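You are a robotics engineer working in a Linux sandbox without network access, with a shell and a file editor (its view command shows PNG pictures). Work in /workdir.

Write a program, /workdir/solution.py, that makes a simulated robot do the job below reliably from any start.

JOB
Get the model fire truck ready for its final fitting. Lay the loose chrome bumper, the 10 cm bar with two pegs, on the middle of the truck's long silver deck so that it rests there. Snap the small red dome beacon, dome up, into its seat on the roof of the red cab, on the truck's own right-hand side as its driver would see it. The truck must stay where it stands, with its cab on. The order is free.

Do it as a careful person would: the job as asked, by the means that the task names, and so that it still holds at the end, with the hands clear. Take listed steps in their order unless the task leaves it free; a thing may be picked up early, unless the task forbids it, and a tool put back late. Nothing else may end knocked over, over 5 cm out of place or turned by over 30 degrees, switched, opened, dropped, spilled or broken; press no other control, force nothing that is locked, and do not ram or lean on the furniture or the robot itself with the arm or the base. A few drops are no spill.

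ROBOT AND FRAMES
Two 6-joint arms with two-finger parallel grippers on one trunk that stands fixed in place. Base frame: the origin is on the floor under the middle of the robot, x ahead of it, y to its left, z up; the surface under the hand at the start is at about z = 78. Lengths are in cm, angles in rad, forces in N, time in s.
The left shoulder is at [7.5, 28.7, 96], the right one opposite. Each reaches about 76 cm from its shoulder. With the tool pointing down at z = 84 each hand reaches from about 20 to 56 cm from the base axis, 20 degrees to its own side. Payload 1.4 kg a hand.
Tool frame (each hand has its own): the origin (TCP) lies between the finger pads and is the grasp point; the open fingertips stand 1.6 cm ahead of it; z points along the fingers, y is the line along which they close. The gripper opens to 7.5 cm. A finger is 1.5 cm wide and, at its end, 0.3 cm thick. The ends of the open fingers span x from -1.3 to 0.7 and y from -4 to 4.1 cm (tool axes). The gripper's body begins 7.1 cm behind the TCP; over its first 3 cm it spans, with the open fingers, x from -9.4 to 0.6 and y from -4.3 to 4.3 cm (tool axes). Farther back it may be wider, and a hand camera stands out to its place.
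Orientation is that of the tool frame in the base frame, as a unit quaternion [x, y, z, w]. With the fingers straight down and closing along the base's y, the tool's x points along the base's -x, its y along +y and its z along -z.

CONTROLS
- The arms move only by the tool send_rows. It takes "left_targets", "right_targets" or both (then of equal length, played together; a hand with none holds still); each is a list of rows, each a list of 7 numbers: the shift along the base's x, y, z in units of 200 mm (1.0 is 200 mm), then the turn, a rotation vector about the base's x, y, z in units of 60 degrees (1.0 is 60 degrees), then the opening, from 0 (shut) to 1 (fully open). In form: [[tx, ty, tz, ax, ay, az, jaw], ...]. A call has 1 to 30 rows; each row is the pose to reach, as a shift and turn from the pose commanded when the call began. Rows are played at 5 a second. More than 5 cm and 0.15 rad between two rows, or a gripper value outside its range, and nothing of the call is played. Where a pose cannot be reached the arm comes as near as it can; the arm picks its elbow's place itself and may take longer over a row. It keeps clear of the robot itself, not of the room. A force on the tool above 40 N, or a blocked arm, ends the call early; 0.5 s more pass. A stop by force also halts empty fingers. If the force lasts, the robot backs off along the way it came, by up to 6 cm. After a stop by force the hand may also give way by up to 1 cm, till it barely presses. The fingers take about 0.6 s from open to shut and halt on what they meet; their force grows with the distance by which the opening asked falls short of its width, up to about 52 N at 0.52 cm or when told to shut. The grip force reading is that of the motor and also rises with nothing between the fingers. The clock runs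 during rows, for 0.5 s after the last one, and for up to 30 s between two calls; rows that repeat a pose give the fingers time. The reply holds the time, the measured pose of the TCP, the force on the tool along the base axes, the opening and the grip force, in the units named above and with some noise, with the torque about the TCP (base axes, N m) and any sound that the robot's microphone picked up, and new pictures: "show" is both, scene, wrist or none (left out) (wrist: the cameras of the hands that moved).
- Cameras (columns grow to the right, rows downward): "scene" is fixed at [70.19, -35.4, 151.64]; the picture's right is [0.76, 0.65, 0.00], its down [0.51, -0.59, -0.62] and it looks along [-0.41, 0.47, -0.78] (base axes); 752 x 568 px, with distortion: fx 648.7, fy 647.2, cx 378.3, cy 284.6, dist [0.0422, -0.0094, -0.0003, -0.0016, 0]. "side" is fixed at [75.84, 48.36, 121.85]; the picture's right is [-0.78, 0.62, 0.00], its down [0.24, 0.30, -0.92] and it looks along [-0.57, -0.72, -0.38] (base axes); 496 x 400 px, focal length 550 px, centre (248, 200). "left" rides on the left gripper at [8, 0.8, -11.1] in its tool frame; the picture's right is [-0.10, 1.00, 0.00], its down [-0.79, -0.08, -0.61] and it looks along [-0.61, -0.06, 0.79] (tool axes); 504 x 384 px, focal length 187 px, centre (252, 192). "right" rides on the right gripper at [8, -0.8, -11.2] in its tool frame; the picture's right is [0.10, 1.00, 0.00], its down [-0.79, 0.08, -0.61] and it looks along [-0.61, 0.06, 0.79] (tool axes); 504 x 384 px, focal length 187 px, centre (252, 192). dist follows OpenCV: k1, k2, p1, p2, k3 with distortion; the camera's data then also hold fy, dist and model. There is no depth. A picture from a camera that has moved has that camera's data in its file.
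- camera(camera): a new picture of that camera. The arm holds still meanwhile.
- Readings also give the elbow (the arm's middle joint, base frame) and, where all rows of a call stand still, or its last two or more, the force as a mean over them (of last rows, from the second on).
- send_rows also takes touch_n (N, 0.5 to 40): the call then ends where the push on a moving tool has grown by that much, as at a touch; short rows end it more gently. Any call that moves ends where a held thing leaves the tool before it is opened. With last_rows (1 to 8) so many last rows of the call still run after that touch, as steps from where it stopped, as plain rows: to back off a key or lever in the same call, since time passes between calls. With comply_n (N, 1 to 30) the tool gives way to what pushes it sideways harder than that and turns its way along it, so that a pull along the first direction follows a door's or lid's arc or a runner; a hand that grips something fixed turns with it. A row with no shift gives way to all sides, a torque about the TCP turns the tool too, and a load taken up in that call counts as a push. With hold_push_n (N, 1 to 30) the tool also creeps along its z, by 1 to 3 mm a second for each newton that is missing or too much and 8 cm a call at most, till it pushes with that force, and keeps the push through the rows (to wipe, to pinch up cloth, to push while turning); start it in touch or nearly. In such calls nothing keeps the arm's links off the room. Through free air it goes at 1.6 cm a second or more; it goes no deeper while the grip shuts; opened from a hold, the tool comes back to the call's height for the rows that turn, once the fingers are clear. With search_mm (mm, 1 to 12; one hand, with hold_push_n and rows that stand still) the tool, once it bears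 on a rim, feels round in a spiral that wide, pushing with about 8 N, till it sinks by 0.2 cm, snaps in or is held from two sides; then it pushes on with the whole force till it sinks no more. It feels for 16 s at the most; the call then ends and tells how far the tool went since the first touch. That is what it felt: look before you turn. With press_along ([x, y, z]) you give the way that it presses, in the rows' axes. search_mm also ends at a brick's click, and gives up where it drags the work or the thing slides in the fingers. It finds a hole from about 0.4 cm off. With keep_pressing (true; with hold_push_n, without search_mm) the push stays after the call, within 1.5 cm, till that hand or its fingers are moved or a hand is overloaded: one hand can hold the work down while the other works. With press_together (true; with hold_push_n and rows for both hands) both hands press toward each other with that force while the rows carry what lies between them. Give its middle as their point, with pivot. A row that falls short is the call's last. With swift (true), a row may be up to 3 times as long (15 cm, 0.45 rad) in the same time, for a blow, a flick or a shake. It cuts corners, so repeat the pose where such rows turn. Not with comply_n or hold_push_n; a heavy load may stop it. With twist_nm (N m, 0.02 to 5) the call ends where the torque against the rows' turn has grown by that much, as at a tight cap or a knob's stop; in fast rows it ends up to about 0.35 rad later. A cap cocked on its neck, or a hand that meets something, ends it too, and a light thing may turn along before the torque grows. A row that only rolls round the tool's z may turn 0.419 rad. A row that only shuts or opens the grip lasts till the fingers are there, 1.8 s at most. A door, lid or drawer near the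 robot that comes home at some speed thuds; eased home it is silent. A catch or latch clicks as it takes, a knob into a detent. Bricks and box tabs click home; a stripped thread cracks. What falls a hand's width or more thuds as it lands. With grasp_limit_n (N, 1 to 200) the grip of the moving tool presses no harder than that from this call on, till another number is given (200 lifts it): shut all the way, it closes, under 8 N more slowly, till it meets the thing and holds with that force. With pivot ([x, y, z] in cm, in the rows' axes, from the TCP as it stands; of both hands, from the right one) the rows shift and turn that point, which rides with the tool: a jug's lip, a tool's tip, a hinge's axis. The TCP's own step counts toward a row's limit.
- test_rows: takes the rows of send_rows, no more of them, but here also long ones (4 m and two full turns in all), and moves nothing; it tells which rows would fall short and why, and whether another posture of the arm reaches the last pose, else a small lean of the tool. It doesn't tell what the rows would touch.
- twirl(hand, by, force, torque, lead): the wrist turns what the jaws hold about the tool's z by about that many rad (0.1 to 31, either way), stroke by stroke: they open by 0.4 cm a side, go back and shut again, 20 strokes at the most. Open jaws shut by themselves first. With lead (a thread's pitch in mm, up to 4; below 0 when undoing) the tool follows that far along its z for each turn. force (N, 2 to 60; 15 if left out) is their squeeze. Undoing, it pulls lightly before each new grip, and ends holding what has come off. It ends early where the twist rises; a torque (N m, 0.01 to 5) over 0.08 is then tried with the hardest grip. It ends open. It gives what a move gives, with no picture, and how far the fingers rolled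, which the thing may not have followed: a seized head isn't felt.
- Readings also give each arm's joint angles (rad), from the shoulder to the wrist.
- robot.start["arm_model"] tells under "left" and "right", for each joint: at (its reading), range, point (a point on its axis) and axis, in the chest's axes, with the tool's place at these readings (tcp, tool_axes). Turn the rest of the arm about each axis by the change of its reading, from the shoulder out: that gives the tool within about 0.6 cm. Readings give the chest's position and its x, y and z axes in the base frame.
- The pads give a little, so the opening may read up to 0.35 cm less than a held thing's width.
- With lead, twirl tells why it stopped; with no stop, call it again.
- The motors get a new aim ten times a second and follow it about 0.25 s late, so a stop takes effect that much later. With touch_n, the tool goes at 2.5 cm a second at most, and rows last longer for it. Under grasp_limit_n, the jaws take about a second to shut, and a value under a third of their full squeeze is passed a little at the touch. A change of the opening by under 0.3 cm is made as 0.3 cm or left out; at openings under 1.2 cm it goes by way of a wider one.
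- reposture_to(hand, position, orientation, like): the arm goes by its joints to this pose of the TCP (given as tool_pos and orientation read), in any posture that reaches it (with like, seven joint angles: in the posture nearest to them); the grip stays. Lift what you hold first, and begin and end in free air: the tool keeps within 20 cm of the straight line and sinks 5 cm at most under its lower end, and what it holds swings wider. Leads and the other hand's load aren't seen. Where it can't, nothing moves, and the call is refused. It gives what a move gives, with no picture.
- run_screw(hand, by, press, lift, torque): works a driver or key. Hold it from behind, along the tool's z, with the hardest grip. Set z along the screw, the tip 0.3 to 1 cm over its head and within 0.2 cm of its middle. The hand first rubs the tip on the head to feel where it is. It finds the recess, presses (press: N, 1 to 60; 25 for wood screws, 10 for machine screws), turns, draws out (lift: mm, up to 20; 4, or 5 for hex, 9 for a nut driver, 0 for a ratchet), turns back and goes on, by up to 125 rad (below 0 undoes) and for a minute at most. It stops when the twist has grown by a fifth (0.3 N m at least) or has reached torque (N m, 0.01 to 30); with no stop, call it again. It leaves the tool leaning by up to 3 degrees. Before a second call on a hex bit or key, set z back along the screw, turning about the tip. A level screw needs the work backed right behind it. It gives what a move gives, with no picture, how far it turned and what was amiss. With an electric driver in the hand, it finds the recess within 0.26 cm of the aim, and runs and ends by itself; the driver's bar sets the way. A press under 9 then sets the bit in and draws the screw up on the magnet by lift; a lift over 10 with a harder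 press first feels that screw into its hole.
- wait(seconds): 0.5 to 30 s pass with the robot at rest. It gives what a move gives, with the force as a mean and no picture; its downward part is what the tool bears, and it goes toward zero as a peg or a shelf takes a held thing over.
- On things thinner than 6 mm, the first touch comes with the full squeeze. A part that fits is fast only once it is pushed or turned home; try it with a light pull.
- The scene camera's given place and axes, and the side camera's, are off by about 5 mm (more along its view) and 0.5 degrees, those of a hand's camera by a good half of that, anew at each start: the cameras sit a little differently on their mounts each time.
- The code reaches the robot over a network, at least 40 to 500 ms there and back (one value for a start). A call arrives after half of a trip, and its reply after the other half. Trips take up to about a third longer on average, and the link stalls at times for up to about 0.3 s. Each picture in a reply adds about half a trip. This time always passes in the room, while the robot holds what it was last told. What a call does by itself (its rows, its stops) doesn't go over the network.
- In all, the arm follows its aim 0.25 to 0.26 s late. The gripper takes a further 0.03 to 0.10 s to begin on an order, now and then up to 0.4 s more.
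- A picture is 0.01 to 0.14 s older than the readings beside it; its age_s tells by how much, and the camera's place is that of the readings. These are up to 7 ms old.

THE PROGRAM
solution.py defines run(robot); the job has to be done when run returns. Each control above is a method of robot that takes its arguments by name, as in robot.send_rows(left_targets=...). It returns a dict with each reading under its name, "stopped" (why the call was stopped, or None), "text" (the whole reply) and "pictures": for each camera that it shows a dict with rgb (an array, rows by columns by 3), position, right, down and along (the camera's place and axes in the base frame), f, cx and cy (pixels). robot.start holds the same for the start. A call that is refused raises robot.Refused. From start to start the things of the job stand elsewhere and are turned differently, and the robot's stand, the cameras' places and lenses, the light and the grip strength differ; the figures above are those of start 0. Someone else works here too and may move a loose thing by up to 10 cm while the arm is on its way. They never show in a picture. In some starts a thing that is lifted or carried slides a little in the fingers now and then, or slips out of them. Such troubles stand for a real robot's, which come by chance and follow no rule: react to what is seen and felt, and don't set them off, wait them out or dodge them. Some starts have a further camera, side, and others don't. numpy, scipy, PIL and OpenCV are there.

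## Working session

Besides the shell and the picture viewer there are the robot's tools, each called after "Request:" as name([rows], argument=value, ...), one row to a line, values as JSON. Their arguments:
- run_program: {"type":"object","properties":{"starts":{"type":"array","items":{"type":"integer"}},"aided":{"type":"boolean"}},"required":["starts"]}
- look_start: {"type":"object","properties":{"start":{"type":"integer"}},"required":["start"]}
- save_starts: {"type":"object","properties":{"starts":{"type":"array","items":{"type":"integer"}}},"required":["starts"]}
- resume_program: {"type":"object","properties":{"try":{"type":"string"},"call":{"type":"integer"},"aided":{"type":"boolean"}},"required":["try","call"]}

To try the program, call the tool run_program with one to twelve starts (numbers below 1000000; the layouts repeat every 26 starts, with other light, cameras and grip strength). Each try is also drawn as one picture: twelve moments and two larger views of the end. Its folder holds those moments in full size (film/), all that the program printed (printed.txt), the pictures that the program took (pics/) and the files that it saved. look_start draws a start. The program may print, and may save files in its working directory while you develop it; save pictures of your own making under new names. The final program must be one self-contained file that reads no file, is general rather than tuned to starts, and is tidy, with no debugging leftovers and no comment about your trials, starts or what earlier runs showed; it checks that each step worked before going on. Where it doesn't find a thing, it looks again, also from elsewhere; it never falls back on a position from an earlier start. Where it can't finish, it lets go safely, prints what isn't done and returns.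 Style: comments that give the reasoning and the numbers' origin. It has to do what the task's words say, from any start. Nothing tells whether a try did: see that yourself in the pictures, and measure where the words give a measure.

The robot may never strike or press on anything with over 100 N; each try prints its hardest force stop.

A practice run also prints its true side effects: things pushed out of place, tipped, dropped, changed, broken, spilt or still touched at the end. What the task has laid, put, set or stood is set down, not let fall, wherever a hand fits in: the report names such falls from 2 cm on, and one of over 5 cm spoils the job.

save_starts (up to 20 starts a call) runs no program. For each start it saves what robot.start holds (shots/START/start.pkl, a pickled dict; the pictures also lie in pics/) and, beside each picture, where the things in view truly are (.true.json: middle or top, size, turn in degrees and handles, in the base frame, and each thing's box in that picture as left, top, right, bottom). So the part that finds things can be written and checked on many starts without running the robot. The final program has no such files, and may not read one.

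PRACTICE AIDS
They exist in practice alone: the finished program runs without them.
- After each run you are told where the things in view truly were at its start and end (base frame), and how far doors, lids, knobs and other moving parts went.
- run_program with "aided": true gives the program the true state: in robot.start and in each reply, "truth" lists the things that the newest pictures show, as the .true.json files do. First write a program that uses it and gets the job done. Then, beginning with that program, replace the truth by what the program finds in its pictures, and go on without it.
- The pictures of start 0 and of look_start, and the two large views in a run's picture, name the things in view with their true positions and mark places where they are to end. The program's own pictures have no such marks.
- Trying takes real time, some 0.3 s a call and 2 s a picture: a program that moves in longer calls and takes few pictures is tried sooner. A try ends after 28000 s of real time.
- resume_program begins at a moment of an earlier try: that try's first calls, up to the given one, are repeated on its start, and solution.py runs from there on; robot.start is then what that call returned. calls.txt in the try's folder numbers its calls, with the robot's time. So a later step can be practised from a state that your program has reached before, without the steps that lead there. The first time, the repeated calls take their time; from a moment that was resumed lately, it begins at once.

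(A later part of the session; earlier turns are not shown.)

Request:
run_program(starts=[1031,1032,1033,1034,1035,1036,1037,1038,1039,1040,1041,1042], aided=false)

```text
start 1031: the program ran to its end; ended at 237 s after 116 calls; force stops 0; side effects: none; picture: runs/111_start1031/film.png
truly, at the start (base frame, cm): chrome bumper middle [62.8, -12.3, 79.2], turned 173.0 degrees; truck deck top [50.2, -3.8, 83.8], turned -90.0 degrees; truck cab middle [50.0, 14.8, 83.8], turned -90.0 degrees; front left wheel middle [45.8, 12.5, 80.1], turned to -0.0 degrees (shut 0.0, open 360.0); boom rest middle [50.0, 7.3, 85.1], turned -90.0 degrees; model fire truck middle [49.9, -2.9, 82.1], turned -90.0 degrees; front right wheel middle [54.2, 12.5, 80.1], turned to -0.0 degrees (shut 0.0, open 360.0); roof beacon middle [62.0, 12.0, 78.6], turned -90.0 degrees; rear left wheel middle [46.5, -15.4, 80.1], turned to -0.0 degrees (shut 0.0, open 360.0)
truly, at the end (base frame, cm): chrome bumper middle [50.2, -3.4, 85.0], turned -178.0 degrees; truck deck top [50.2, -3.2, 83.8], turned -90.0 degrees; truck cab middle [49.8, 15.5, 83.8], turned -88.0 degrees; roof beacon middle [52.4, 16.0, 87.7], turned -71.0 degrees; rear left wheel middle [46.6, -14.8, 80.1], turned to -16.9 degrees (shut 0.0, open 360.0); front left wheel middle [45.8, 13.1, 80.1], turned to -16.8 degrees (shut 0.0, open 360.0); boom rest middle [50.0, 8.0, 85.1], turned -90.0 degrees; front right wheel middle [54.2, 13.1, 80.1], turned to -17.0 degrees (shut 0.0, open 360.0)
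truly, parts that move: front left wheel turns from 0 (shut) to 360 (open) degrees: -0 at the start, -21.1 to -0 on the way, -16.8 at the end; front right wheel turns from 0 (shut) to 360 (open) degrees: -0 at the start, -21.3 to -0 on the way, -17 at the end; rear left wheel turns from 0 (shut) to 360 (open) degrees: -0 at the start, -16.9 to -0 on the way, -16.9 at the end; magnifier head turns from -15 (shut) to 60 (open) degrees: -0 at the start, -0 to -0 on the way, -0 at the end; boom extension slides from 0 (shut) to 150 (open) mm: 0 at the start, 0 to 0 on the way, 0 at the end; boom turns from 0 (shut) to 45 (open) degrees: 0 at the start, 0 to 0 on the way, 0 at the end; rear right wheel turns from 0 (shut) to 360 (open) degrees: -5.6 at the start, -5.6 to -5.6 on the way, -5.6 at the end
Setback: the bumper doesn't lie in the deck's middle

start 1032: the program ran to its end; ended at 396 s after 231 calls; force stops 0; side effects: none; picture: runs/111_start1032/film.png
truly, at the start (base frame, cm): chrome bumper middle [52.4, -20.5, 79.4], turned 152.0 degrees; truck deck top [40.2, -8.8, 83.8], turned -90.0 degrees; truck cab middle [40.0, 9.8, 83.8], turned -90.0 degrees; front left wheel middle [35.8, 7.5, 80.1], turned to -0.0 degrees (shut 0.0, open 360.0); boom rest middle [40.0, 2.3, 85.1], turned -90.0 degrees; front right wheel middle [44.2, 7.5, 80.1], turned to -0.0 degrees (shut 0.0, open 360.0); model fire truck middle [39.9, -7.9, 82.1], turned -90.0 degrees; roof beacon middle [52.0, 7.0, 78.6], turned -90.0 degrees; rear left wheel middle [36.5, -20.4, 80.1], turned to -0.0 degrees (shut 0.0, open 360.0); rear right wheel middle [43.4, -20.4, 80.1], turned to -0.0 degrees (shut 0.0, open 360.0); wax tin middle [60.5, -48.0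, 78.7], turned -90.0 degrees; dusting brush middle [55.7, -68.4, 78.5], turned -89.0 degrees; cement brush middle [59.5, -66.1, 78.3], turned -92.0 degrees
truly, at the end (base frame, cm): chrome bumper middle [40.5, -9.1, 85.0], turned -179.0 degrees; truck deck top [40.2, -9.4, 83.8], turned -90.0 degrees; truck cab middle [39.9, 9.2, 83.8], turned -88.0 degrees; rear left wheel middle [36.6, -21.0, 80.1], turned to 16.9 degrees (shut 0.0, open 360.0); rear right wheel middle [43.5, -21.0, 80.1], turned to 16.9 degrees (shut 0.0, open 360.0); roof beacon middle [42.4, 9.7, 87.7], turned -67.0 degrees; front left wheel middle [35.8, 6.9, 80.1], turned to 16.9 degrees (shut 0.0, open 360.0); model fire truck middle [39.9, -8.6, 82.1], turned -90.0 degrees; wax tin middle [60.5, -48.0, 78.7], turned -90.0 degrees; front right wheel middle [44.2, 6.9, 80.1], turned to 16.9 degrees (shut 0.0, open 360.0); boom rest middle [40.0, 1.7, 85.1], turned -90.0 degrees
truly, parts that move: front left wheel turns from 0 (shut) to 360 (open) degrees: -0 at the start, -0 to 17 on the way, 16.9 at the end; front right wheel turns from 0 (shut) to 360 (open) degrees: -0 at the start, -0 to 17 on the way, 16.9 at the end; rear left wheel turns from 0 (shut) to 360 (open) degrees: -0 at the start, -0 to 16.9 on the way, 16.9 at the end; rear right wheel turns from 0 (shut) to 360 (open) degrees: -0 at the start, -0 to 17 on the way, 16.9 at the end; clothes peg leg turns from 0 (shut) to 14 (open) degrees: -0 at the start, -0 to -0 on the way, -0 at the end; magnifier head turns from -15 (shut) to 60 (open) degrees: -0 at the start, -0 to -0 on the way, -0 at the end

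start 1033: the program ran to its end; ended at 193 s after 110 calls; force stops 0; side effects: none; picture: runs/111_start1033/film.png
truly, at the start (base frame, cm): chrome bumper middle [51.6, -29.4, 79.2], turned -173.0 degrees; truck deck top [40.2, -13.8, 83.8], turned -90.0 degrees; truck cab middle [40.0, 4.8, 83.8], turned -90.0 degrees; front left wheel middle [35.8, 2.5, 80.1], turned to -0.0 degrees (shut 0.0, open 360.0); boom rest middle [40.0, -2.7, 85.1], turned -90.0 degrees; front right wheel middle [44.2, 2.5, 80.1], turned to -0.0 degrees (shut 0.0, open 360.0); model fire truck middle [39.9, -12.9, 82.1], turned -90.0 degrees; rear left wheel middle [36.5, -25.4, 80.1], turned to -0.0 degrees (shut 0.0, open 360.0); roof beacon middle [52.0, 2.0, 78.6], turned -90.0 degrees; rear right wheel middle [43.4, -25.4, 80.1], turned to -0.0 degrees (shut 0.0, open 360.0); wax tin middle [60.5, -53.0, 78.7], turned -90.0 degrees
truly, at the end (base frame, cm): chrome bumper middle [40.3, -14.0, 85.0], turned 179.0 degrees; truck deck top [40.2, -14.0, 83.8], turned -90.0 degrees; truck cab middle [39.8, 4.6, 83.8], turned -89.0 degrees; rear left wheel middle [36.5, -25.6, 80.1], turned to 5.6 degrees (shut 0.0, open 360.0); rear right wheel middle [43.4, -25.6, 80.1], turned to 5.6 degrees (shut 0.0, open 360.0); model fire truck middle [39.9, -13.1, 82.1], turned -90.0 degrees; roof beacon middle [42.4, 5.0, 87.7], turned -67.0 degrees; boom rest middle [40.0, -2.9, 85.1], turned -90.0 degrees; front left wheel middle [35.8, 2.3, 80.1], turned to 5.6 degrees (shut 0.0, open 360.0)
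truly, parts that move: front left wheel turns from 0 (shut) to 360 (open) degrees: -0 at the start, -0 to 5.6 on the way, 5.6 at the end; front right wheel turns from 0 (shut) to 360 (open) degrees: -0 at the start, -0 to 5.6 on the way, 5.6 at the end; rear left wheel turns from 0 (shut) to 360 (open) degrees: -0 at the start, -0 to 5.6 on the way, 5.6 at the end; rear right wheel turns from 0 (shut) to 360 (open) degrees: -0 at the start, -0 to 5.6 on the way, 5.6 at the end; clothes peg leg turns from 0 (shut) to 14 (open) degrees: -0 at the start, -0 to -0 on the way, -0 at the end; magnifier head turns from -15 (shut) to 60 (open) degrees: -0 at the start, -0 to -0 on the way, -0 at the end; boom turns from 0 (shut) to 45 (open) degrees: 0 at the start, 0 to 0 on the way, 0 at the end

start 1034: the program ran to its end; ended at 177 s after 109 calls; force stops 0; side effects: none; picture: runs/111_start1034/film.png
truly, at the start (base frame, cm): chrome bumper middle [56.6, -19.3, 79.4], turned 124.0 degrees; truck deck top [45.2, -3.8, 83.8], turned -90.0 degrees; truck cab middle [45.0, 14.8, 83.8], turned -90.0 degrees; boom rest middle [45.0, 7.4, 85.1], turned -90.0 degrees; front left wheel middle [40.8, 12.5, 80.1], turned to -0.0 degrees (shut 0.0, open 360.0); model fire truck middle [44.9, -2.9, 82.1], turned -90.0 degrees; front right wheel middle [49.2, 12.5, 80.1], turned to -0.0 degrees (shut 0.0, open 360.0); roof beacon middle [57.0, 12.0, 78.6], turned -90.0 degrees; rear left wheel middle [41.5, -15.4, 80.1], turned to -0.0 degrees (shut 0.0, open 360.0); rear right wheel middle [48.4, -15.4, 80.1], turned to -0.0 degrees (shut 0.0, open 360.0); wax tin middle [65.5, -43.0, 78.7], turned -90.0 degrees; dusting brush middle [60.7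, -63.4, 78.5], turned -89.0 degrees
truly, at the end (base frame, cm): chrome bumper middle [45.3, -4.3, 85.0], turned -178.0 degrees; truck deck top [45.2, -4.0, 83.8], turned -90.0 degrees; truck cab middle [44.8, 14.6, 83.8], turned -89.0 degrees; rear left wheel middle [41.6, -15.6, 80.1], turned to 5.6 degrees (shut 0.0, open 360.0); roof beacon middle [47.4, 15.0, 87.7], turned -66.0 degrees; front left wheel middle [40.8, 12.3, 80.1], turned to 5.6 degrees (shut 0.0, open 360.0); rear right wheel middle [48.5, -15.6, 80.1], turned to 5.6 degrees (shut 0.0, open 360.0); boom rest middle [45.0, 7.1, 85.1], turned -90.0 degrees; front right wheel middle [49.2, 12.3, 80.1], turned to 5.6 degrees (shut 0.0, open 360.0)
truly, parts that move: front left wheel turns from 0 (shut) to 360 (open) degrees: -0 at the start, -0 to 5.6 on the way, 5.6 at the end; front right wheel turns from 0 (shut) to 360 (open) degrees: -0 at the start, -0 to 5.6 on the way, 5.6 at the end; rear left wheel turns from 0 (shut) to 360 (open) degrees: -0 at the start, -0 to 5.6 on the way, 5.6 at the end; rear right wheel turns from 0 (shut) to 360 (open) degrees: -0 at the start, -0 to 5.6 on the way, 5.6 at the end; boom turns from 0 (shut) to 45 (open) degrees: 0 at the start, 0 to 0 on the way, 0 at the end

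start 1035: the program ran to its end; ended at 332 s after 165 calls; force stops 0; side effects: none; picture: runs/111_start1035/film.png
truly, at the start (base frame, cm): chrome bumper middle [58.5, -15.2, 79.3], turned 5.0 degrees; truck deck top [45.2, -3.8, 83.8], turned -90.0 degrees; truck cab middle [45.0, 14.8, 83.8], turned -90.0 degrees; boom rest middle [45.0, 7.4, 85.1], turned -90.0 degrees; front left wheel middle [40.8, 12.5, 80.1], turned to -0.0 degrees (shut 0.0, open 360.0); model fire truck middle [44.9, -2.9, 82.1], turned -90.0 degrees; front right wheel middle [49.2, 12.5, 80.1], turned to -0.0 degrees (shut 0.0, open 360.0); rear left wheel middle [41.5, -15.4, 80.1], turned to -0.0 degrees (shut 0.0, open 360.0); roof beacon middle [57.0, 12.0, 78.6], turned -90.0 degrees; rear right wheel middle [48.4, -15.4, 80.1], turned to -0.0 degrees (shut 0.0, open 360.0); wax tin middle [65.5, -43.0, 78.7], turned -90.0 degrees; dusting brush middle [60.7, -63.4, 78.5], turned -89.0 degrees
truly, at the end (base frame, cm): chrome bumper middle [53.3, -7.4, 79.2], turned -2.0 degrees; truck deck top [45.2, -3.6, 83.8], turned -90.0 degrees; truck cab middle [45.0, 15.1, 83.8], turned -90.0 degrees; rear left wheel middle [41.6, -15.2, 80.1], turned to -5.6 degrees (shut 0.0, open 360.0); roof beacon middle [47.6, 15.5, 87.7], turned -65.0 degrees; front left wheel middle [40.8, 12.7, 80.1], turned to -5.5 degrees (shut 0.0, open 360.0); rear right wheel middle [48.5, -15.2, 80.1], turned to -5.6 degrees (shut 0.0, open 360.0); boom rest middle [45.0, 7.6, 85.1], turned -90.0 degrees; front right wheel middle [49.2, 12.7, 80.1], turned to -5.6 degrees (shut 0.0, open 360.0)
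truly, parts that move: front left wheel turns from 0 (shut) to 360 (open) degrees: -0 at the start, -5.5 to 0.4 on the way, -5.5 at the end; front right wheel turns from 0 (shut) to 360 (open) degrees: -0 at the start, -5.6 to 0.4 on the way, -5.6 at the end; rear left wheel turns from 0 (shut) to 360 (open) degrees: -0 at the start, -5.6 to 0.4 on the way, -5.6 at the end; rear right wheel turns from 0 (shut) to 360 (open) degrees: -0 at the start, -5.7 to 0.4 on the way, -5.6 at the end; magnifier head turns from -15 (shut) to 60 (open) degrees: -0 at the start, -0 to -0 on the way, -0 at the end
Setback: the bumper is not where it was
Setback: the bumper is not where it was
Setback: the bumper is not where it was
Setback: the bumper is not where it was
Setback: the bumper is not where it was
Setback: the bumper is not where it was
Not done: the bumper is not in the deck's middle

start 1036: the program ran to its end; ended at 194 s after 111 calls; force stops 0; side effects: none; picture: runs/111_start1036/film.png
truly, at the start (base frame, cm): chrome bumper middle [56.7, -16.0, 79.4], turned -63.0 degrees; truck deck top [45.2, -8.8, 83.8], turned -90.0 degrees; truck cab middle [45.0, 9.8, 83.8], turned -90.0 degrees; front left wheel middle [40.8, 7.5, 80.1], turned to -0.0 degrees (shut 0.0, open 360.0); boom rest middle [45.0, 2.3, 85.1], turned -90.0 degrees; front right wheel middle [49.2, 7.5, 80.1], turned to -0.0 degrees (shut 0.0, open 360.0); model fire truck middle [44.9, -7.9, 82.1], turned -90.0 degrees; roof beacon middle [57.0, 7.0, 78.6], turned -90.0 degrees; rear left wheel middle [41.5, -20.4, 80.1], turned to -0.0 degrees (shut 0.0, open 360.0); rear right wheel middle [48.4, -20.4, 80.1], turned to -0.0 degrees (shut 0.0, open 360.0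)
truly, at the end (base frame, cm): chrome bumper middle [45.6, -9.3, 85.0], turned 0.0 degrees; truck deck top [45.2, -9.0, 83.8], turned -90.0 degrees; truck cab middle [44.8, 9.6, 83.8], turned -89.0 degrees; rear left wheel middle [41.5, -20.6, 80.1], turned to 5.6 degrees (shut 0.0, open 360.0); rear right wheel middle [48.4, -20.6, 80.1], turned to 5.6 degrees (shut 0.0, open 360.0); roof beacon middle [47.4, 10.1, 87.7], turned -71.0 degrees; front left wheel middle [40.8, 7.3, 80.1], turned to 5.6 degrees (shut 0.0, open 360.0); model fire truck middle [44.9, -8.1, 82.1], turned -90.0 degrees
truly, parts that move: front left wheel turns from 0 (shut) to 360 (open) degrees: -0 at the start, -0 to 5.6 on the way, 5.6 at the end; front right wheel turns from 0 (shut) to 360 (open) degrees: -0 at the start, -0 to 5.6 on the way, 5.6 at the end; rear left wheel turns from 0 (shut) to 360 (open) degrees: -0 at the start, -0 to 5.6 on the way, 5.6 at the end; rear right wheel turns from 0 (shut) to 360 (open) degrees: -0 at the start, -0 to 5.6 on the way, 5.6 at the end; magnifier head turns from -15 (shut) to 60 (open) degrees: -0 at the start, -0 to -0 on the way, -0 at the end; boom turns from 0 (shut) to 45 (open) degrees: 0 at the start, 0 to 0 on the way, 0 at the end

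start 1037: the program ran to its end; ended at 189 s after 105 calls; force stops 0; side effects: none; picture: runs/111_start1037/film.png
truly, at the start (base frame, cm): chrome bumper middle [57.4, -19.8, 79.2], turned 20.0 degrees; truck deck top [45.2, -3.8, 83.8], turned -90.0 degrees; truck cab middle [45.0, 14.8, 83.8], turned -90.0 degrees; front left wheel middle [40.8, 12.5, 80.1], turned to -0.0 degrees (shut 0.0, open 360.0); boom rest middle [45.0, 7.3, 85.1], turned -90.0 degrees; front right wheel middle [49.2, 12.5, 80.1], turned to -0.0 degrees (shut 0.0, open 360.0); model fire truck middle [44.9, -2.9, 82.1], turned -90.0 degrees; roof beacon middle [57.0, 12.0, 78.6], turned -90.0 degrees; rear left wheel middle [41.5, -15.4, 80.1], turned to -0.0 degrees (shut 0.0, open 360.0); rear right wheel middle [48.4, -15.4, 80.1], turned to -0.0 degrees (shut 0.0, open 360.0); wax tin middle [65.5, -43.0, 78.7], turned -90.0 degrees
truly, at the end (base frame, cm): chrome bumper middle [45.3, -3.5, 85.0], turned 179.0 degrees; truck deck top [45.2, -4.0, 83.8], turned -90.0 degrees; truck cab middle [44.8, 14.6, 83.8], turned -88.0 degrees; roof beacon middle [47.4, 15.1, 87.7], turned -65.0 degrees; rear left wheel middle [41.5, -15.6, 80.1], turned to 5.9 degrees (shut 0.0, open 360.0); front left wheel middle [40.7, 12.3, 80.1], turned to 5.7 degrees (shut 0.0, open 360.0); rear right wheel middle [48.4, -15.6, 80.1], turned to 5.4 degrees (shut 0.0, open 360.0); boom rest middle [45.0, 7.1, 85.1], turned -90.0 degrees; front right wheel middle [49.2, 12.3, 80.1], turned to 5.6 degrees (shut 0.0, open 360.0)
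truly, parts that move: front left wheel turns from 0 (shut) to 360 (open) degrees: -0 at the start, -0 to 6.5 on the way, 5.7 at the end; front right wheel turns from 0 (shut) to 360 (open) degrees: -0 at the start, -0 to 6.4 on the way, 5.6 at the end; rear left wheel turns from 0 (shut) to 360 (open) degrees: -0 at the start, -0 to 5.9 on the way, 5.9 at the end; rear right wheel turns from 0 (shut) to 360 (open) degrees: -0 at the start, -0 to 6.2 on the way, 5.4 at the end

start 1038: the program ran to its end; ended at 767 s after 645 calls; force stops 0; side effects: none; picture: runs/111_start1038/film.png
truly, at the start (base frame, cm): chrome bumper middle [53.1, -16.5, 79.3], turned -5.0 degrees; truck deck top [40.2, -3.8, 83.8], turned -90.0 degrees; truck cab middle [40.0, 14.8, 83.8], turned -90.0 degrees; boom rest middle [40.0, 7.3, 85.1], turned -90.0 degrees; front left wheel middle [35.8, 12.5, 80.1], turned to -0.0 degrees (shut 0.0, open 360.0); front right wheel middle [44.2, 12.5, 80.1], turned to -0.0 degrees (shut 0.0, open 360.0); model fire truck middle [39.9, -2.9, 82.1], turned -90.0 degrees; roof beacon middle [52.0, 12.0, 78.6], turned -90.0 degrees; rear left wheel middle [36.5, -15.4, 80.1], turned to -0.0 degrees (shut 0.0, open 360.0); rear right wheel middle [43.4, -15.4, 80.1], turned to -0.0 degrees (shut 0.0, open 360.0); wax tin middle [60.5, -43.0, 78.7], turned -90.0 degrees; dusting brush middle [55.7, -63.4, 78.5], turned -89.0 degrees; cement brush middle [59.5, -61.1, 78.3], turned -92.0 degrees; wide paint brush middle [63.0, -61.2, 78.4], turned -86.0 degrees
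truly, at the end (base frame, cm): chrome bumper middle [40.1, -4.1, 85.0], turned 180.0 degrees; truck deck top [40.2, -4.0, 83.8], turned -90.0 degrees; truck cab middle [39.9, 14.8, 83.8], turned -90.0 degrees; rear left wheel middle [36.6, -15.6, 80.1], turned to 5.6 degrees (shut 0.0, open 360.0); roof beacon middle [42.5, 15.2, 87.7], turned -74.0 degrees; front left wheel middle [35.8, 12.3, 80.1], turned to 5.6 degrees (shut 0.0, open 360.0); rear right wheel middle [43.5, -15.6, 80.1], turned to 5.6 degrees (shut 0.0, open 360.0); boom rest middle [40.0, 7.1, 85.1], turned -90.0 degrees; front right wheel middle [44.2, 12.3, 80.1], turned to 5.6 degrees (shut 0.0, open 360.0); wax tin middle [60.5, -43.0, 78.7], turned -90.0 degrees
truly, parts that move: front left wheel turns from 0 (shut) to 360 (open) degrees: -0 at the start, -0 to 7 on the way, 5.6 at the end; front right wheel turns from 0 (shut) to 360 (open) degrees: -0 at the start, -0 to 6.9 on the way, 5.6 at the end; rear left wheel turns from 0 (shut) to 360 (open) degrees: -0 at the start, -0 to 5.6 on the way, 5.6 at the end; rear right wheel turns from 0 (shut) to 360 (open) degrees: -0 at the start, -0 to 6.9 on the way, 5.6 at the end

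start 1039: the program ran to its end; ended at 243 s after 143 calls; force stops 0; side effects: none; picture: runs/111_start1039/film.png
truly, at the start (base frame, cm): chrome bumper middle [51.7, -18.1, 79.4], turned -110.0 degrees; truck deck top [40.2, -13.8, 83.8], turned -90.0 degrees; truck cab middle [40.0, 4.8, 83.8], turned -90.0 degrees; front left wheel middle [35.8, 2.5, 80.1], turned to -0.0 degrees (shut 0.0, open 360.0); boom rest middle [40.0, -2.7, 85.1], turned -90.0 degrees; front right wheel middle [44.2, 2.5, 80.1], turned to -0.0 degrees (shut 0.0, open 360.0); model fire truck middle [39.9, -12.9, 82.1], turned -90.0 degrees; rear left wheel middle [36.5, -25.4, 80.1], turned to -0.0 degrees (shut 0.0, open 360.0); roof beacon middle [52.0, 2.0, 78.6], turned -90.0 degrees; rear right wheel middle [43.4, -25.4, 80.1], turned to -0.0 degrees (shut 0.0, open 360.0); wax tin middle [60.5, -53.0, 78.7], turned -90.0 degrees
truly, at the end (base frame, cm): chrome bumper middle [40.2, -13.8, 85.0], turned -179.0 degrees; truck deck top [40.2, -13.6, 83.8], turned -90.0 degrees; truck cab middle [39.9, 5.1, 83.8], turned -89.0 degrees; rear left wheel middle [36.5, -25.2, 80.1], turned to -5.6 degrees (shut 0.0, open 360.0); rear right wheel middle [43.4, -25.2, 80.1], turned to -5.6 degrees (shut 0.0, open 360.0); model fire truck middle [39.9, -12.7, 82.1], turned -90.0 degrees; roof beacon middle [42.4, 5.6, 87.7], turned -70.0 degrees; boom rest middle [40.0, -2.4, 85.1], turned -90.0 degrees; front left wheel middle [35.8, 2.7, 80.1], turned to -5.6 degrees (shut 0.0, open 360.0); clothes peg leg middle [57.1, 54.0, 79.0], turned to -0.0 degrees (shut 0.0, open 14.0); clothes peg middle [57.0, 53.5, 78.4], turned -95.0 degrees; wax tin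 middle [60.5, -53.0, 78.7], turned -90.0 degrees
truly, parts that move: front left wheel turns from 0 (shut) to 360 (open) degrees: -0 at the start, -5.6 to 5.6 on the way, -5.6 at the end; front right wheel turns from 0 (shut) to 360 (open) degrees: -0 at the start, -5.6 to 5.6 on the way, -5.6 at the end; rear left wheel turns from 0 (shut) to 360 (open) degrees: -0 at the start, -5.6 to 5.6 on the way, -5.6 at the end; rear right wheel turns from 0 (shut) to 360 (open) degrees: -0 at the start, -5.6 to 5.6 on the way, -5.6 at the end; clothes peg leg turns from 0 (shut) to 14 (open) degrees: -0 at the start, -0 to -0 on the way, -0 at the end; magnifier head turns from -15 (shut) to 60 (open) degrees: -0 at the start, -0 to -0 on the way, -0 at the end

start 1040: the program ran to its end; ended at 286 s after 148 calls; force stops 0; side effects: none; picture: runs/111_start1040/film.png
truly, at the start (base frame, cm): chrome bumper middle [51.4, -10.1, 79.4], turned 105.0 degrees; truck deck top [40.2, -13.8, 83.8], turned -90.0 degrees; truck cab middle [40.0, 4.8, 83.8], turned -90.0 degrees; model fire truck middle [39.9, -12.9, 82.1], turned -90.0 degrees; boom rest middle [40.0, -2.7, 85.1], turned -90.0 degrees; rear left wheel middle [36.5, -25.4, 80.1], turned to -0.0 degrees (shut 0.0, open 360.0); front left wheel middle [35.8, 2.5, 80.1], turned to -0.0 degrees (shut 0.0, open 360.0); rear right wheel middle [43.4, -25.4, 80.1], turned to -0.0 degrees (shut 0.0, open 360.0); front right wheel middle [44.2, 2.5, 80.1], turned to -0.0 degrees (shut 0.0, open 360.0); roof beacon middle [52.0, 2.0, 78.6], turned -90.0 degrees
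truly, at the end (base frame, cm): chrome bumper middle [40.6, -14.0, 85.0], turned 178.0 degrees; truck deck top [40.2, -14.0, 83.8], turned -90.0 degrees; truck cab middle [39.8, 4.7, 83.8], turned -89.0 degrees; rear left wheel middle [36.6, -25.6, 80.1], turned to 5.6 degrees (shut 0.0, open 360.0); rear right wheel middle [43.5, -25.6, 80.1], turned to 5.6 degrees (shut 0.0, open 360.0); model fire truck middle [39.9, -13.1, 82.1], turned -90.0 degrees; roof beacon middle [42.4, 5.1, 87.7], turned -66.0 degrees; boom rest middle [40.0, -2.9, 85.1], turned -90.0 degrees; clothes peg leg middle [57.1, 54.0, 79.0], turned to -0.0 degrees (shut 0.0, open 14.0); clothes peg middle [57.0, 53.5, 78.4], turned -95.0 degrees; front left wheel middle [35.8, 2.3, 80.1], turned to 5.6 degrees (shut 0.0, open 360.0); wax tin middle [60.5, -53.0, 78.7], turned -90.0 degrees
truly, parts that move: rear left wheel turns from 0 (shut) to 360 (open) degrees: -0 at the start, -0 to 5.6 on the way, 5.6 at the end; front left wheel turns from 0 (shut) to 360 (open) degrees: -0 at the start, -0 to 5.6 on the way, 5.6 at the end; rear right wheel turns from 0 (shut) to 360 (open) degrees: -0 at the start, -0 to 5.6 on the way, 5.6 at the end; front right wheel turns from 0 (shut) to 360 (open) degrees: -0 at the start, -0 to 5.6 on the way, 5.6 at the end; clothes peg leg turns from 0 (shut) to 14 (open) degrees: -0 at the start, -0 to -0 on the way, -0 at the end; magnifier head turns from -15 (shut) to 60 (open) degrees: -0 at the start, -0 to -0 on the way, -0 at the end

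start 1041: the program ran to its end; ended at 217 s after 121 calls; force stops 0; side effects: none; picture: runs/111_start1041/film.png
truly, at the start (base frame, cm): chrome bumper middle [56.3, -9.4, 79.2], turned 9.0 degrees; truck deck top [45.2, -8.8, 83.8], turned -90.0 degrees; truck cab middle [45.0, 9.8, 83.8], turned -90.0 degrees; front left wheel middle [40.8, 7.5, 80.1], turned to -0.0 degrees (shut 0.0, open 360.0); boom rest middle [45.0, 2.3, 85.1], turned -90.0 degrees; front right wheel middle [49.2, 7.5, 80.1], turned to -0.0 degrees (shut 0.0, open 360.0); model fire truck middle [44.9, -7.9, 82.1], turned -90.0 degrees; roof beacon middle [57.0, 7.0, 78.6], turned -90.0 degrees; rear left wheel middle [41.5, -20.4, 80.1], turned to -0.0 degrees (shut 0.0, open 360.0); rear right wheel middle [48.4, -20.4, 80.1], turned to -0.0 degrees (shut 0.0, open 360.0); wax tin middle [65.5, -48.0, 78.7], turned -90.0 degrees
truly, at the end (base frame, cm): chrome bumper middle [45.5, -8.7, 85.0], turned 1.0 degrees; truck deck top [45.2, -9.0, 83.8], turned -90.0 degrees; truck cab middle [44.9, 9.5, 83.8], turned -89.0 degrees; rear left wheel middle [41.6, -20.6, 80.1], turned to 5.6 degrees (shut 0.0, open 360.0); rear right wheel middle [48.5, -20.6, 80.1], turned to 5.6 degrees (shut 0.0, open 360.0); roof beacon middle [47.5, 10.0, 87.7], turned -66.0 degrees; front left wheel middle [40.8, 7.3, 80.1], turned to 5.6 degrees (shut 0.0, open 360.0); boom rest middle [45.0, 2.1, 85.1], turned -90.0 degrees; front right wheel middle [49.2, 7.3, 80.1], turned to 5.6 degrees (shut 0.0, open 360.0)
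truly, parts that move: front left wheel turns from 0 (shut) to 360 (open) degrees: -0 at the start, -0 to 5.7 on the way, 5.6 at the end; front right wheel turns from 0 (shut) to 360 (open) degrees: -0 at the start, -0 to 5.7 on the way, 5.6 at the end; rear left wheel turns from 0 (shut) to 360 (open) degrees: -0 at the start, -0 to 5.7 on the way, 5.6 at the end; rear right wheel turns from 0 (shut) to 360 (open) degrees: -0 at the start, -0 to 5.7 on the way, 5.6 at the end; magnifier head turns from -15 (shut) to 60 (open) degrees: -0 at the start, -0 to -0 on the way, -0 at the end

start 1042: the program ran to its end; ended at 190 s after 101 calls; force stops 0; side effects: none; picture: runs/111_start1042/film.png
truly, at the start (base frame, cm): chrome bumper middle [52.1, -7.6, 79.4], turned 147.0 degrees; truck deck top [40.2, -8.8, 83.8], turned -90.0 degrees; truck cab middle [40.0, 9.8, 83.8], turned -90.0 degrees; front left wheel middle [35.8, 7.5, 80.1], turned to -0.0 degrees (shut 0.0, open 360.0); boom rest middle [40.0, 2.3, 85.1], turned -90.0 degrees; front right wheel middle [44.2, 7.5, 80.1], turned to -0.0 degrees (shut 0.0, open 360.0); model fire truck middle [39.9, -7.9, 82.1], turned -90.0 degrees; roof beacon middle [52.0, 7.0, 78.6], turned -90.0 degrees; rear left wheel middle [36.5, -20.4, 80.1], turned to -0.0 degrees (shut 0.0, open 360.0); rear right wheel middle [43.4, -20.4, 80.1], turned to -0.0 degrees (shut 0.0, open 360.0); wax tin middle [60.5, -48.0, 78.7], turned -90.0 degrees; dusting brush middle [55.7, -68.4, 78.5], turned -89.0 degrees; cement brush middle [59.5, -66.1, 78.3], turned -92.0 degrees
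truly, at the end (base frame, cm): chrome bumper middle [40.5, -8.8, 85.0], turned -179.0 degrees; truck deck top [40.2, -9.0, 83.8], turned -90.0 degrees; truck cab middle [39.9, 9.7, 83.8], turned -89.0 degrees; rear left wheel middle [36.5, -20.6, 80.1], turned to 5.6 degrees (shut 0.0, open 360.0); rear right wheel middle [43.4, -20.6, 80.1], turned to 5.6 degrees (shut 0.0, open 360.0); roof beacon middle [42.5, 10.1, 87.7], turned -70.0 degrees; front left wheel middle [35.8, 7.3, 80.1], turned to 5.6 degrees (shut 0.0, open 360.0); model fire truck middle [39.9, -8.1, 82.1], turned -90.0 degrees; front right wheel middle [44.2, 7.3, 80.1], turned to 5.6 degrees (shut 0.0, open 360.0); boom rest middle [40.0, 2.1, 85.1], turned -90.0 degrees; clothes peg leg middle [57.1, 59.0, 79.0], turned to -0.0 degrees (shut 0.0, open 14.0); clothes peg middle [57.0, 58.5, 78.4], turned -95.0 degrees
truly, parts that move: front left wheel turns from 0 (shut) to 360 (open) degrees: -0 at the start, -0 to 5.7 on the way, 5.6 at the end; front right wheel turns from 0 (shut) to 360 (open) degrees: -0 at the start, -0 to 5.7 on the way, 5.6 at the end; rear left wheel turns from 0 (shut) to 360 (open) degrees: -0 at the start, -0 to 5.7 on the way, 5.6 at the end; rear right wheel turns from 0 (shut) to 360 (open) degrees: -0 at the start, -0 to 5.7 on the way, 5.6 at the end; clothes peg leg turns from 0 (shut) to 14 (open) degrees: -0 at the start, -0 to -0 on the way, -0 at the end
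```

```bash
cd /workdir; cat runs/111_start1035/calls.txt | sed -n 60,170p | cut -c1-110; ls runs/111_start1035/pics | grep png | tail -50 | tr '\n' ' '; cat dev/replay.py; cat dev/sh.py; cat dev/src/z_dev.py
```

```text
60 98.6 s camera
61 101.6 s send_rows
62 101.7 s camera
63 104.2 s send_rows
64 104.4 s camera
65 106.9 s send_rows
66 107.0 s camera
67 109.7 s send_rows
68 111.0 s send_rows
69 111.2 s camera
70 112.7 s send_rows
71 113.5 s send_rows
72 114.4 s send_rows
73 114.6 s camera
74 117.3 s send_rows
75 118.6 s send_rows
76 118.8 s camera
77 120.3 s send_rows
78 121.4 s wait
79 122.7 s send_rows
80 124.4 s send_rows
81 126.0 s send_rows
82 130.9 s send_rows
83 132.9 s send_rows
84 138.0 s send_rows
85 138.2 s camera
86 139.9 s camera
87 140.3 s camera
88 148.4 s send_rows
89 148.6 s camera
90 155.3 s send_rows
91 155.4 s camera
92 157.8 s send_rows
93 157.9 s camera
94 160.2 s send_rows
95 160.4 s camera
96 163.0 s send_rows
97 168.2 s send_rows
98 168.4 s camera
99 169.6 s camera
100 170.1 s camera
101 177.3 s send_rows
102 177.5 s camera
103 181.0 s send_rows
104 181.1 s camera
105 183.1 s send_rows
106 183.2 s camera
107 185.7 s send_rows
108 192.4 s send_rows
109 197.5 s send_rows
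110 197.6 s camera
111 202.8 s send_rows
112 209.7 s send_rows
113 209.9 s camera
114 215.8 s send_rows
115 217.1 s camera
116 218.5 s camera
117 219.6 s camera
118 220.0 s camera
119 226.9 s send_rows
120 227.1 s camera
121 230.3 s send_rows
122 230.5 s camera
123 232.5 s send_rows
124 232.7 s camera
125 234.8 s send_rows
126 241.5 s send_rows
127 247.2 s send_rows
128 247.4 s camera
129 253.2 s send_rows
130 254.2 s camera
131 255.6 s camera
132 256.9 s camera
133 257.3 s camera
134 264.2 s send_rows
135 264.3 s camera
136 267.9 s send_rows
137 268.1 s camera
138 270.2 s send_rows
139 270.4 s camera
140 272.8 s send_rows
141 279.4 s send_rows
142 280.3 s send_rows
143 280.5 s camera
144 281.8 s camera
145 283.1 s camera
146 283.6 s camera
147 290.6 s send_rows
148 290.7 s camera
149 294.6 s send_rows
150 294.8 s camera
151 297.2 s send_rows
152 297.4 s camera
153 299.8 s send_rows
154 306.4 s send_rows
155 306.6 s camera
156 308.4 s camera
157 308.8 s camera
158 316.2 s send_rows
159 316.3 s camera
160 320.1 s send_rows
161 320.3 s camera
162 322.9 s send_rows
163 323.0 s camera
164 325.2 s send_rows
165 331.9 s send_rows
076_left.png 078_left.png 081_left.png 083_left.png 087_left.png 091_left.png 095_left.png 107_scene.png 108_scene.png 109_side.png 112_right.png 114_right.png 117_right.png 119_right.png 123_side.png 124_scene.png 125_side.png 127_right.png 130_right.png 132_right.png 137_left.png 141_right.png 144_scene.png 145_side.png 146_scene.png 147_side.png 149_right.png 151_right.png 154_right.png 159_right.png 161_scene.png 162_side.png 163_scene.png 164_side.png 166_right.png 168_right.png 170_right.png 175_scene.png 176_side.png 177_scene.png 178_side.png 180_right.png 182_right.png 184_right.png 188_side.png 189_scene.png 190_side.png 192_right.png 194_right.png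 196_right.png # replay a logged run with its own solution.py; usage: from replay import *; m,robot=load('034_start0')
import pickle,glob,cv2,numpy as np,types,os,sys
sys.path.insert(0,'/workdir/dev')
import geo
class Fake:
    class Refused(Exception): pass
    def __init__(s,start,log): s.start,s.log,s.n=start,log,0
    def __getattr__(s,name):
        def f(**kw):
            c,st=s.log[s.n]; s.n+=1
            assert c==name,(c,name,s.n)
            r=dict(st); r['pictures']={k:dict(v,rgb=cv2.imdecode(v['rgb'],1)) for k,v in st['pictures'].items()}
            return r
        return f
def load(run,src=None):
    d='/workdir/runs/'+run; log=pickle.load(open(d+'/log.pkl','rb'))
    s=int(run.split('start')[1])
    start=pickle.load(open(d+'/start.pkl','rb')) if os.path.exists(d+'/start.pkl') else geo.start(s)
    m=types.ModuleType('m'); os.makedirs('/tmp/rp',exist_ok=True); os.chdir('/tmp/rp')
    exec(compile(open(src or d+'/solution.py').read(),'sol','exec'),m.__dict__)
    m.SAVE=False
    return m,Fake(start,log)
# usage: sh.py run n[:crop] ...   crop: f(ull) z(oom at tips) m(edium)
import sys,pickle,cv2,numpy as np,glob
run=glob.glob('/workdir/runs/'+sys.argv[1]+'*')[0]; L=pickle.load(open(run+'/log.pkl','rb')); ims=[]
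for a in sys.argv[2:]:
    n,k=(a.split(':')+['f'])[:2]; p=list(L[int(n)-1][1]['pictures'].values())[0]; im=cv2.imdecode(p['rgb'],1)
    if k=='z': im=im[140:200,215:295]
    if k=='m': im=im[95:230,165:345]
    im=cv2.resize(im,(400,300),interpolation=cv2.INTER_CUBIC if k!='f' else cv2.INTER_AREA); ims.append(cv2.putText(im,n,(3,15),0,.5,(255,255,0)))
while len(ims)%3 and len(ims)>3: ims.append(ims[0]*0)
cv2.imwrite('/workdir/dev/m.png',np.vstack([np.hstack(ims[i:i+3]) for i in range(0,len(ims),3)])[...,::-1])


# ---- dev wrapper
import sys, pickle, time
sys.path.insert(0,'/workdir/dev')
import geo
np.set_printoptions(precision=2,suppress=True,linewidth=200,legacy='1.25')
_LOG=[]; _S={}
_call=Link.call
def _dev_call(self,control,**kw):
    r=_call(self,control,**kw); _S['link']=self
    pics={k:dict(v,rgb=cv2.imencode('.png',v['rgb'])[1]) for k,v in r.get('pictures',{}).items()} if SAVE else {}
    _LOG.append((control,dict({k:v for k,v in self.state.items() if k!='arm_model'},pictures=pics)))
    for t in r.get('truth',None) or []: _S[t['name']]=dict(t,n=len(_LOG))
    for l in r['text'].split('\n'):
        if l.startswith('heard') or (l and not l.startswith(('left','right','chest','time_s','picture','stops so')) and control=='send_rows'): print('   #%d'%len(_LOG),l[:150])
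    return r
Link.call=_dev_call
SAVE=True
def _truth(name):
    t,c=_S.get(name),_S.get('truck cab')
    if not t or not c: return ''
    return '%s%s t%d y%d%s'%(name.split()[-1][:2],np.array(t['centre'])-[*c['centre'][:2],0],t['tilt'],t['yaw'],'' if t['n']==len(_LOG) else '(old)')
def note(*w):
    def f(x):
        if isinstance(x,Hand): return '<%s dp%s dR%s %s>'%(x.side[0],x.offset,np.degrees(x.bias[3:]).round(1),_truth('roof beacon'))
        if isinstance(x,(float,np.floating)): return '%.2f'%x
        if isinstance(x,(tuple,list)): return '('+' '.join(f(y) for y in x)+')'
        return str(x)
    with open('notes.txt','a') as o: print('#%d'%len(_LOG),*map(f,w),_truth('chrome bumper') if 'bumper' in str(w[0]) or w[0] in('final',) else '',file=o)
_run=run
def run(robot):
    t=time.process_time()
    pickle.dump(robot.start,open('start.pkl','wb'))
    try: _run(robot)
    finally:
        pickle.dump(_LOG,open('log.pkl','wb')); note('cpu',time.process_time()-t)
RESUME=None
_run2=run
def run(robot):
    if RESUME:
        import replay
        d='/workdir/runs/'+RESUME[0]
        fake=replay.Fake(pickle.load(open(d+'/start.pkl','rb')),pickle.load(open(d+'/log.pkl','rb'))); real=robot
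        class Both:
            start=fake.start; Refused=real.Refused
            def __getattr__(s,name): return getattr(fake if fake.n<RESUME[1] else real,name)
        robot=Both()
    _run2(robot)
```

View /workdir/runs/111_start1035/film.png

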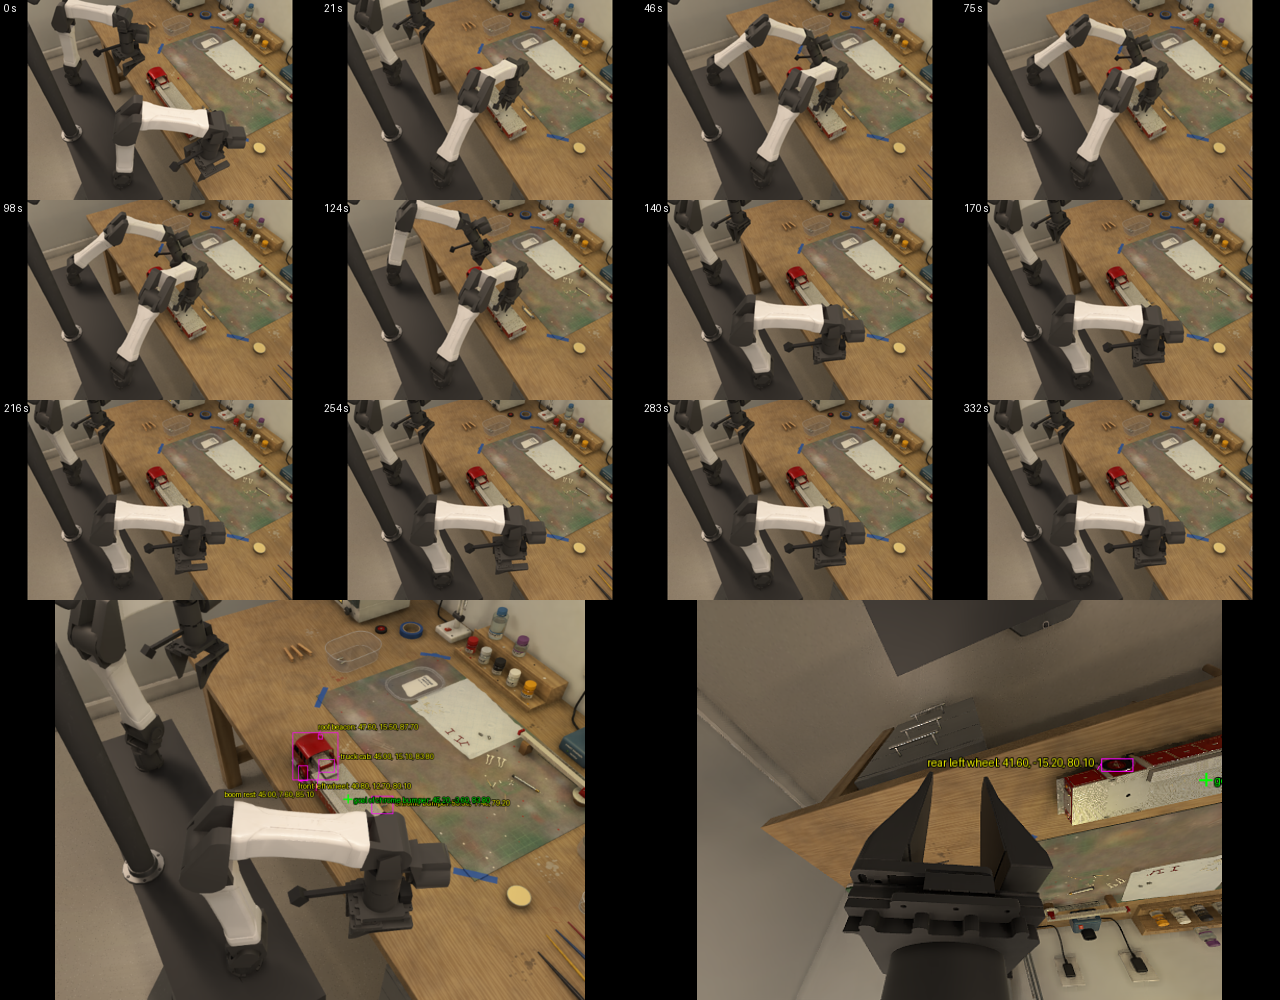

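```bash
cd /workdir/runs/111_start1035/pics; python3 -c "
import cv2,numpy as np
fs='108_scene 109_side 112_right 114_right 117_right 119_right 123_side 127_right 130_right 132_right 149_right 151_right'.split()
ims=[cv2.putText(cv2.resize(cv2.imread(f+'.png'),(440,335),interpolation=cv2.INTER_AREA),f,(3,15),0,.5,(255,255,0)) for f in fs]
cv2.imwrite('/workdir/dev/m.png',np.vstack([np.hstack(ims[i:i+3]) for i in range(0,12,3)]))"; cat 114_right.json | head -c 700; cat ../printed.txt
```

```text
{"position": [54.16, -6.69, 96.84], "right": [0.9688, 0.2153, 0.1224], "down": [0.0834, -0.749, 0.6573], "along": [0.2332, -0.6266, -0.7436], "f": 187.2, "cx": 252.0, "cy": 192.0, "age_s": 0.091}Setback: the bumper is not where it was
Setback: the bumper is not where it was
Setback: the bumper is not where it was
Setback: the bumper is not where it was
Setback: the bumper is not where it was
Setback: the bumper is not where it was
Not done: the bumper is not in the deck's middle
```

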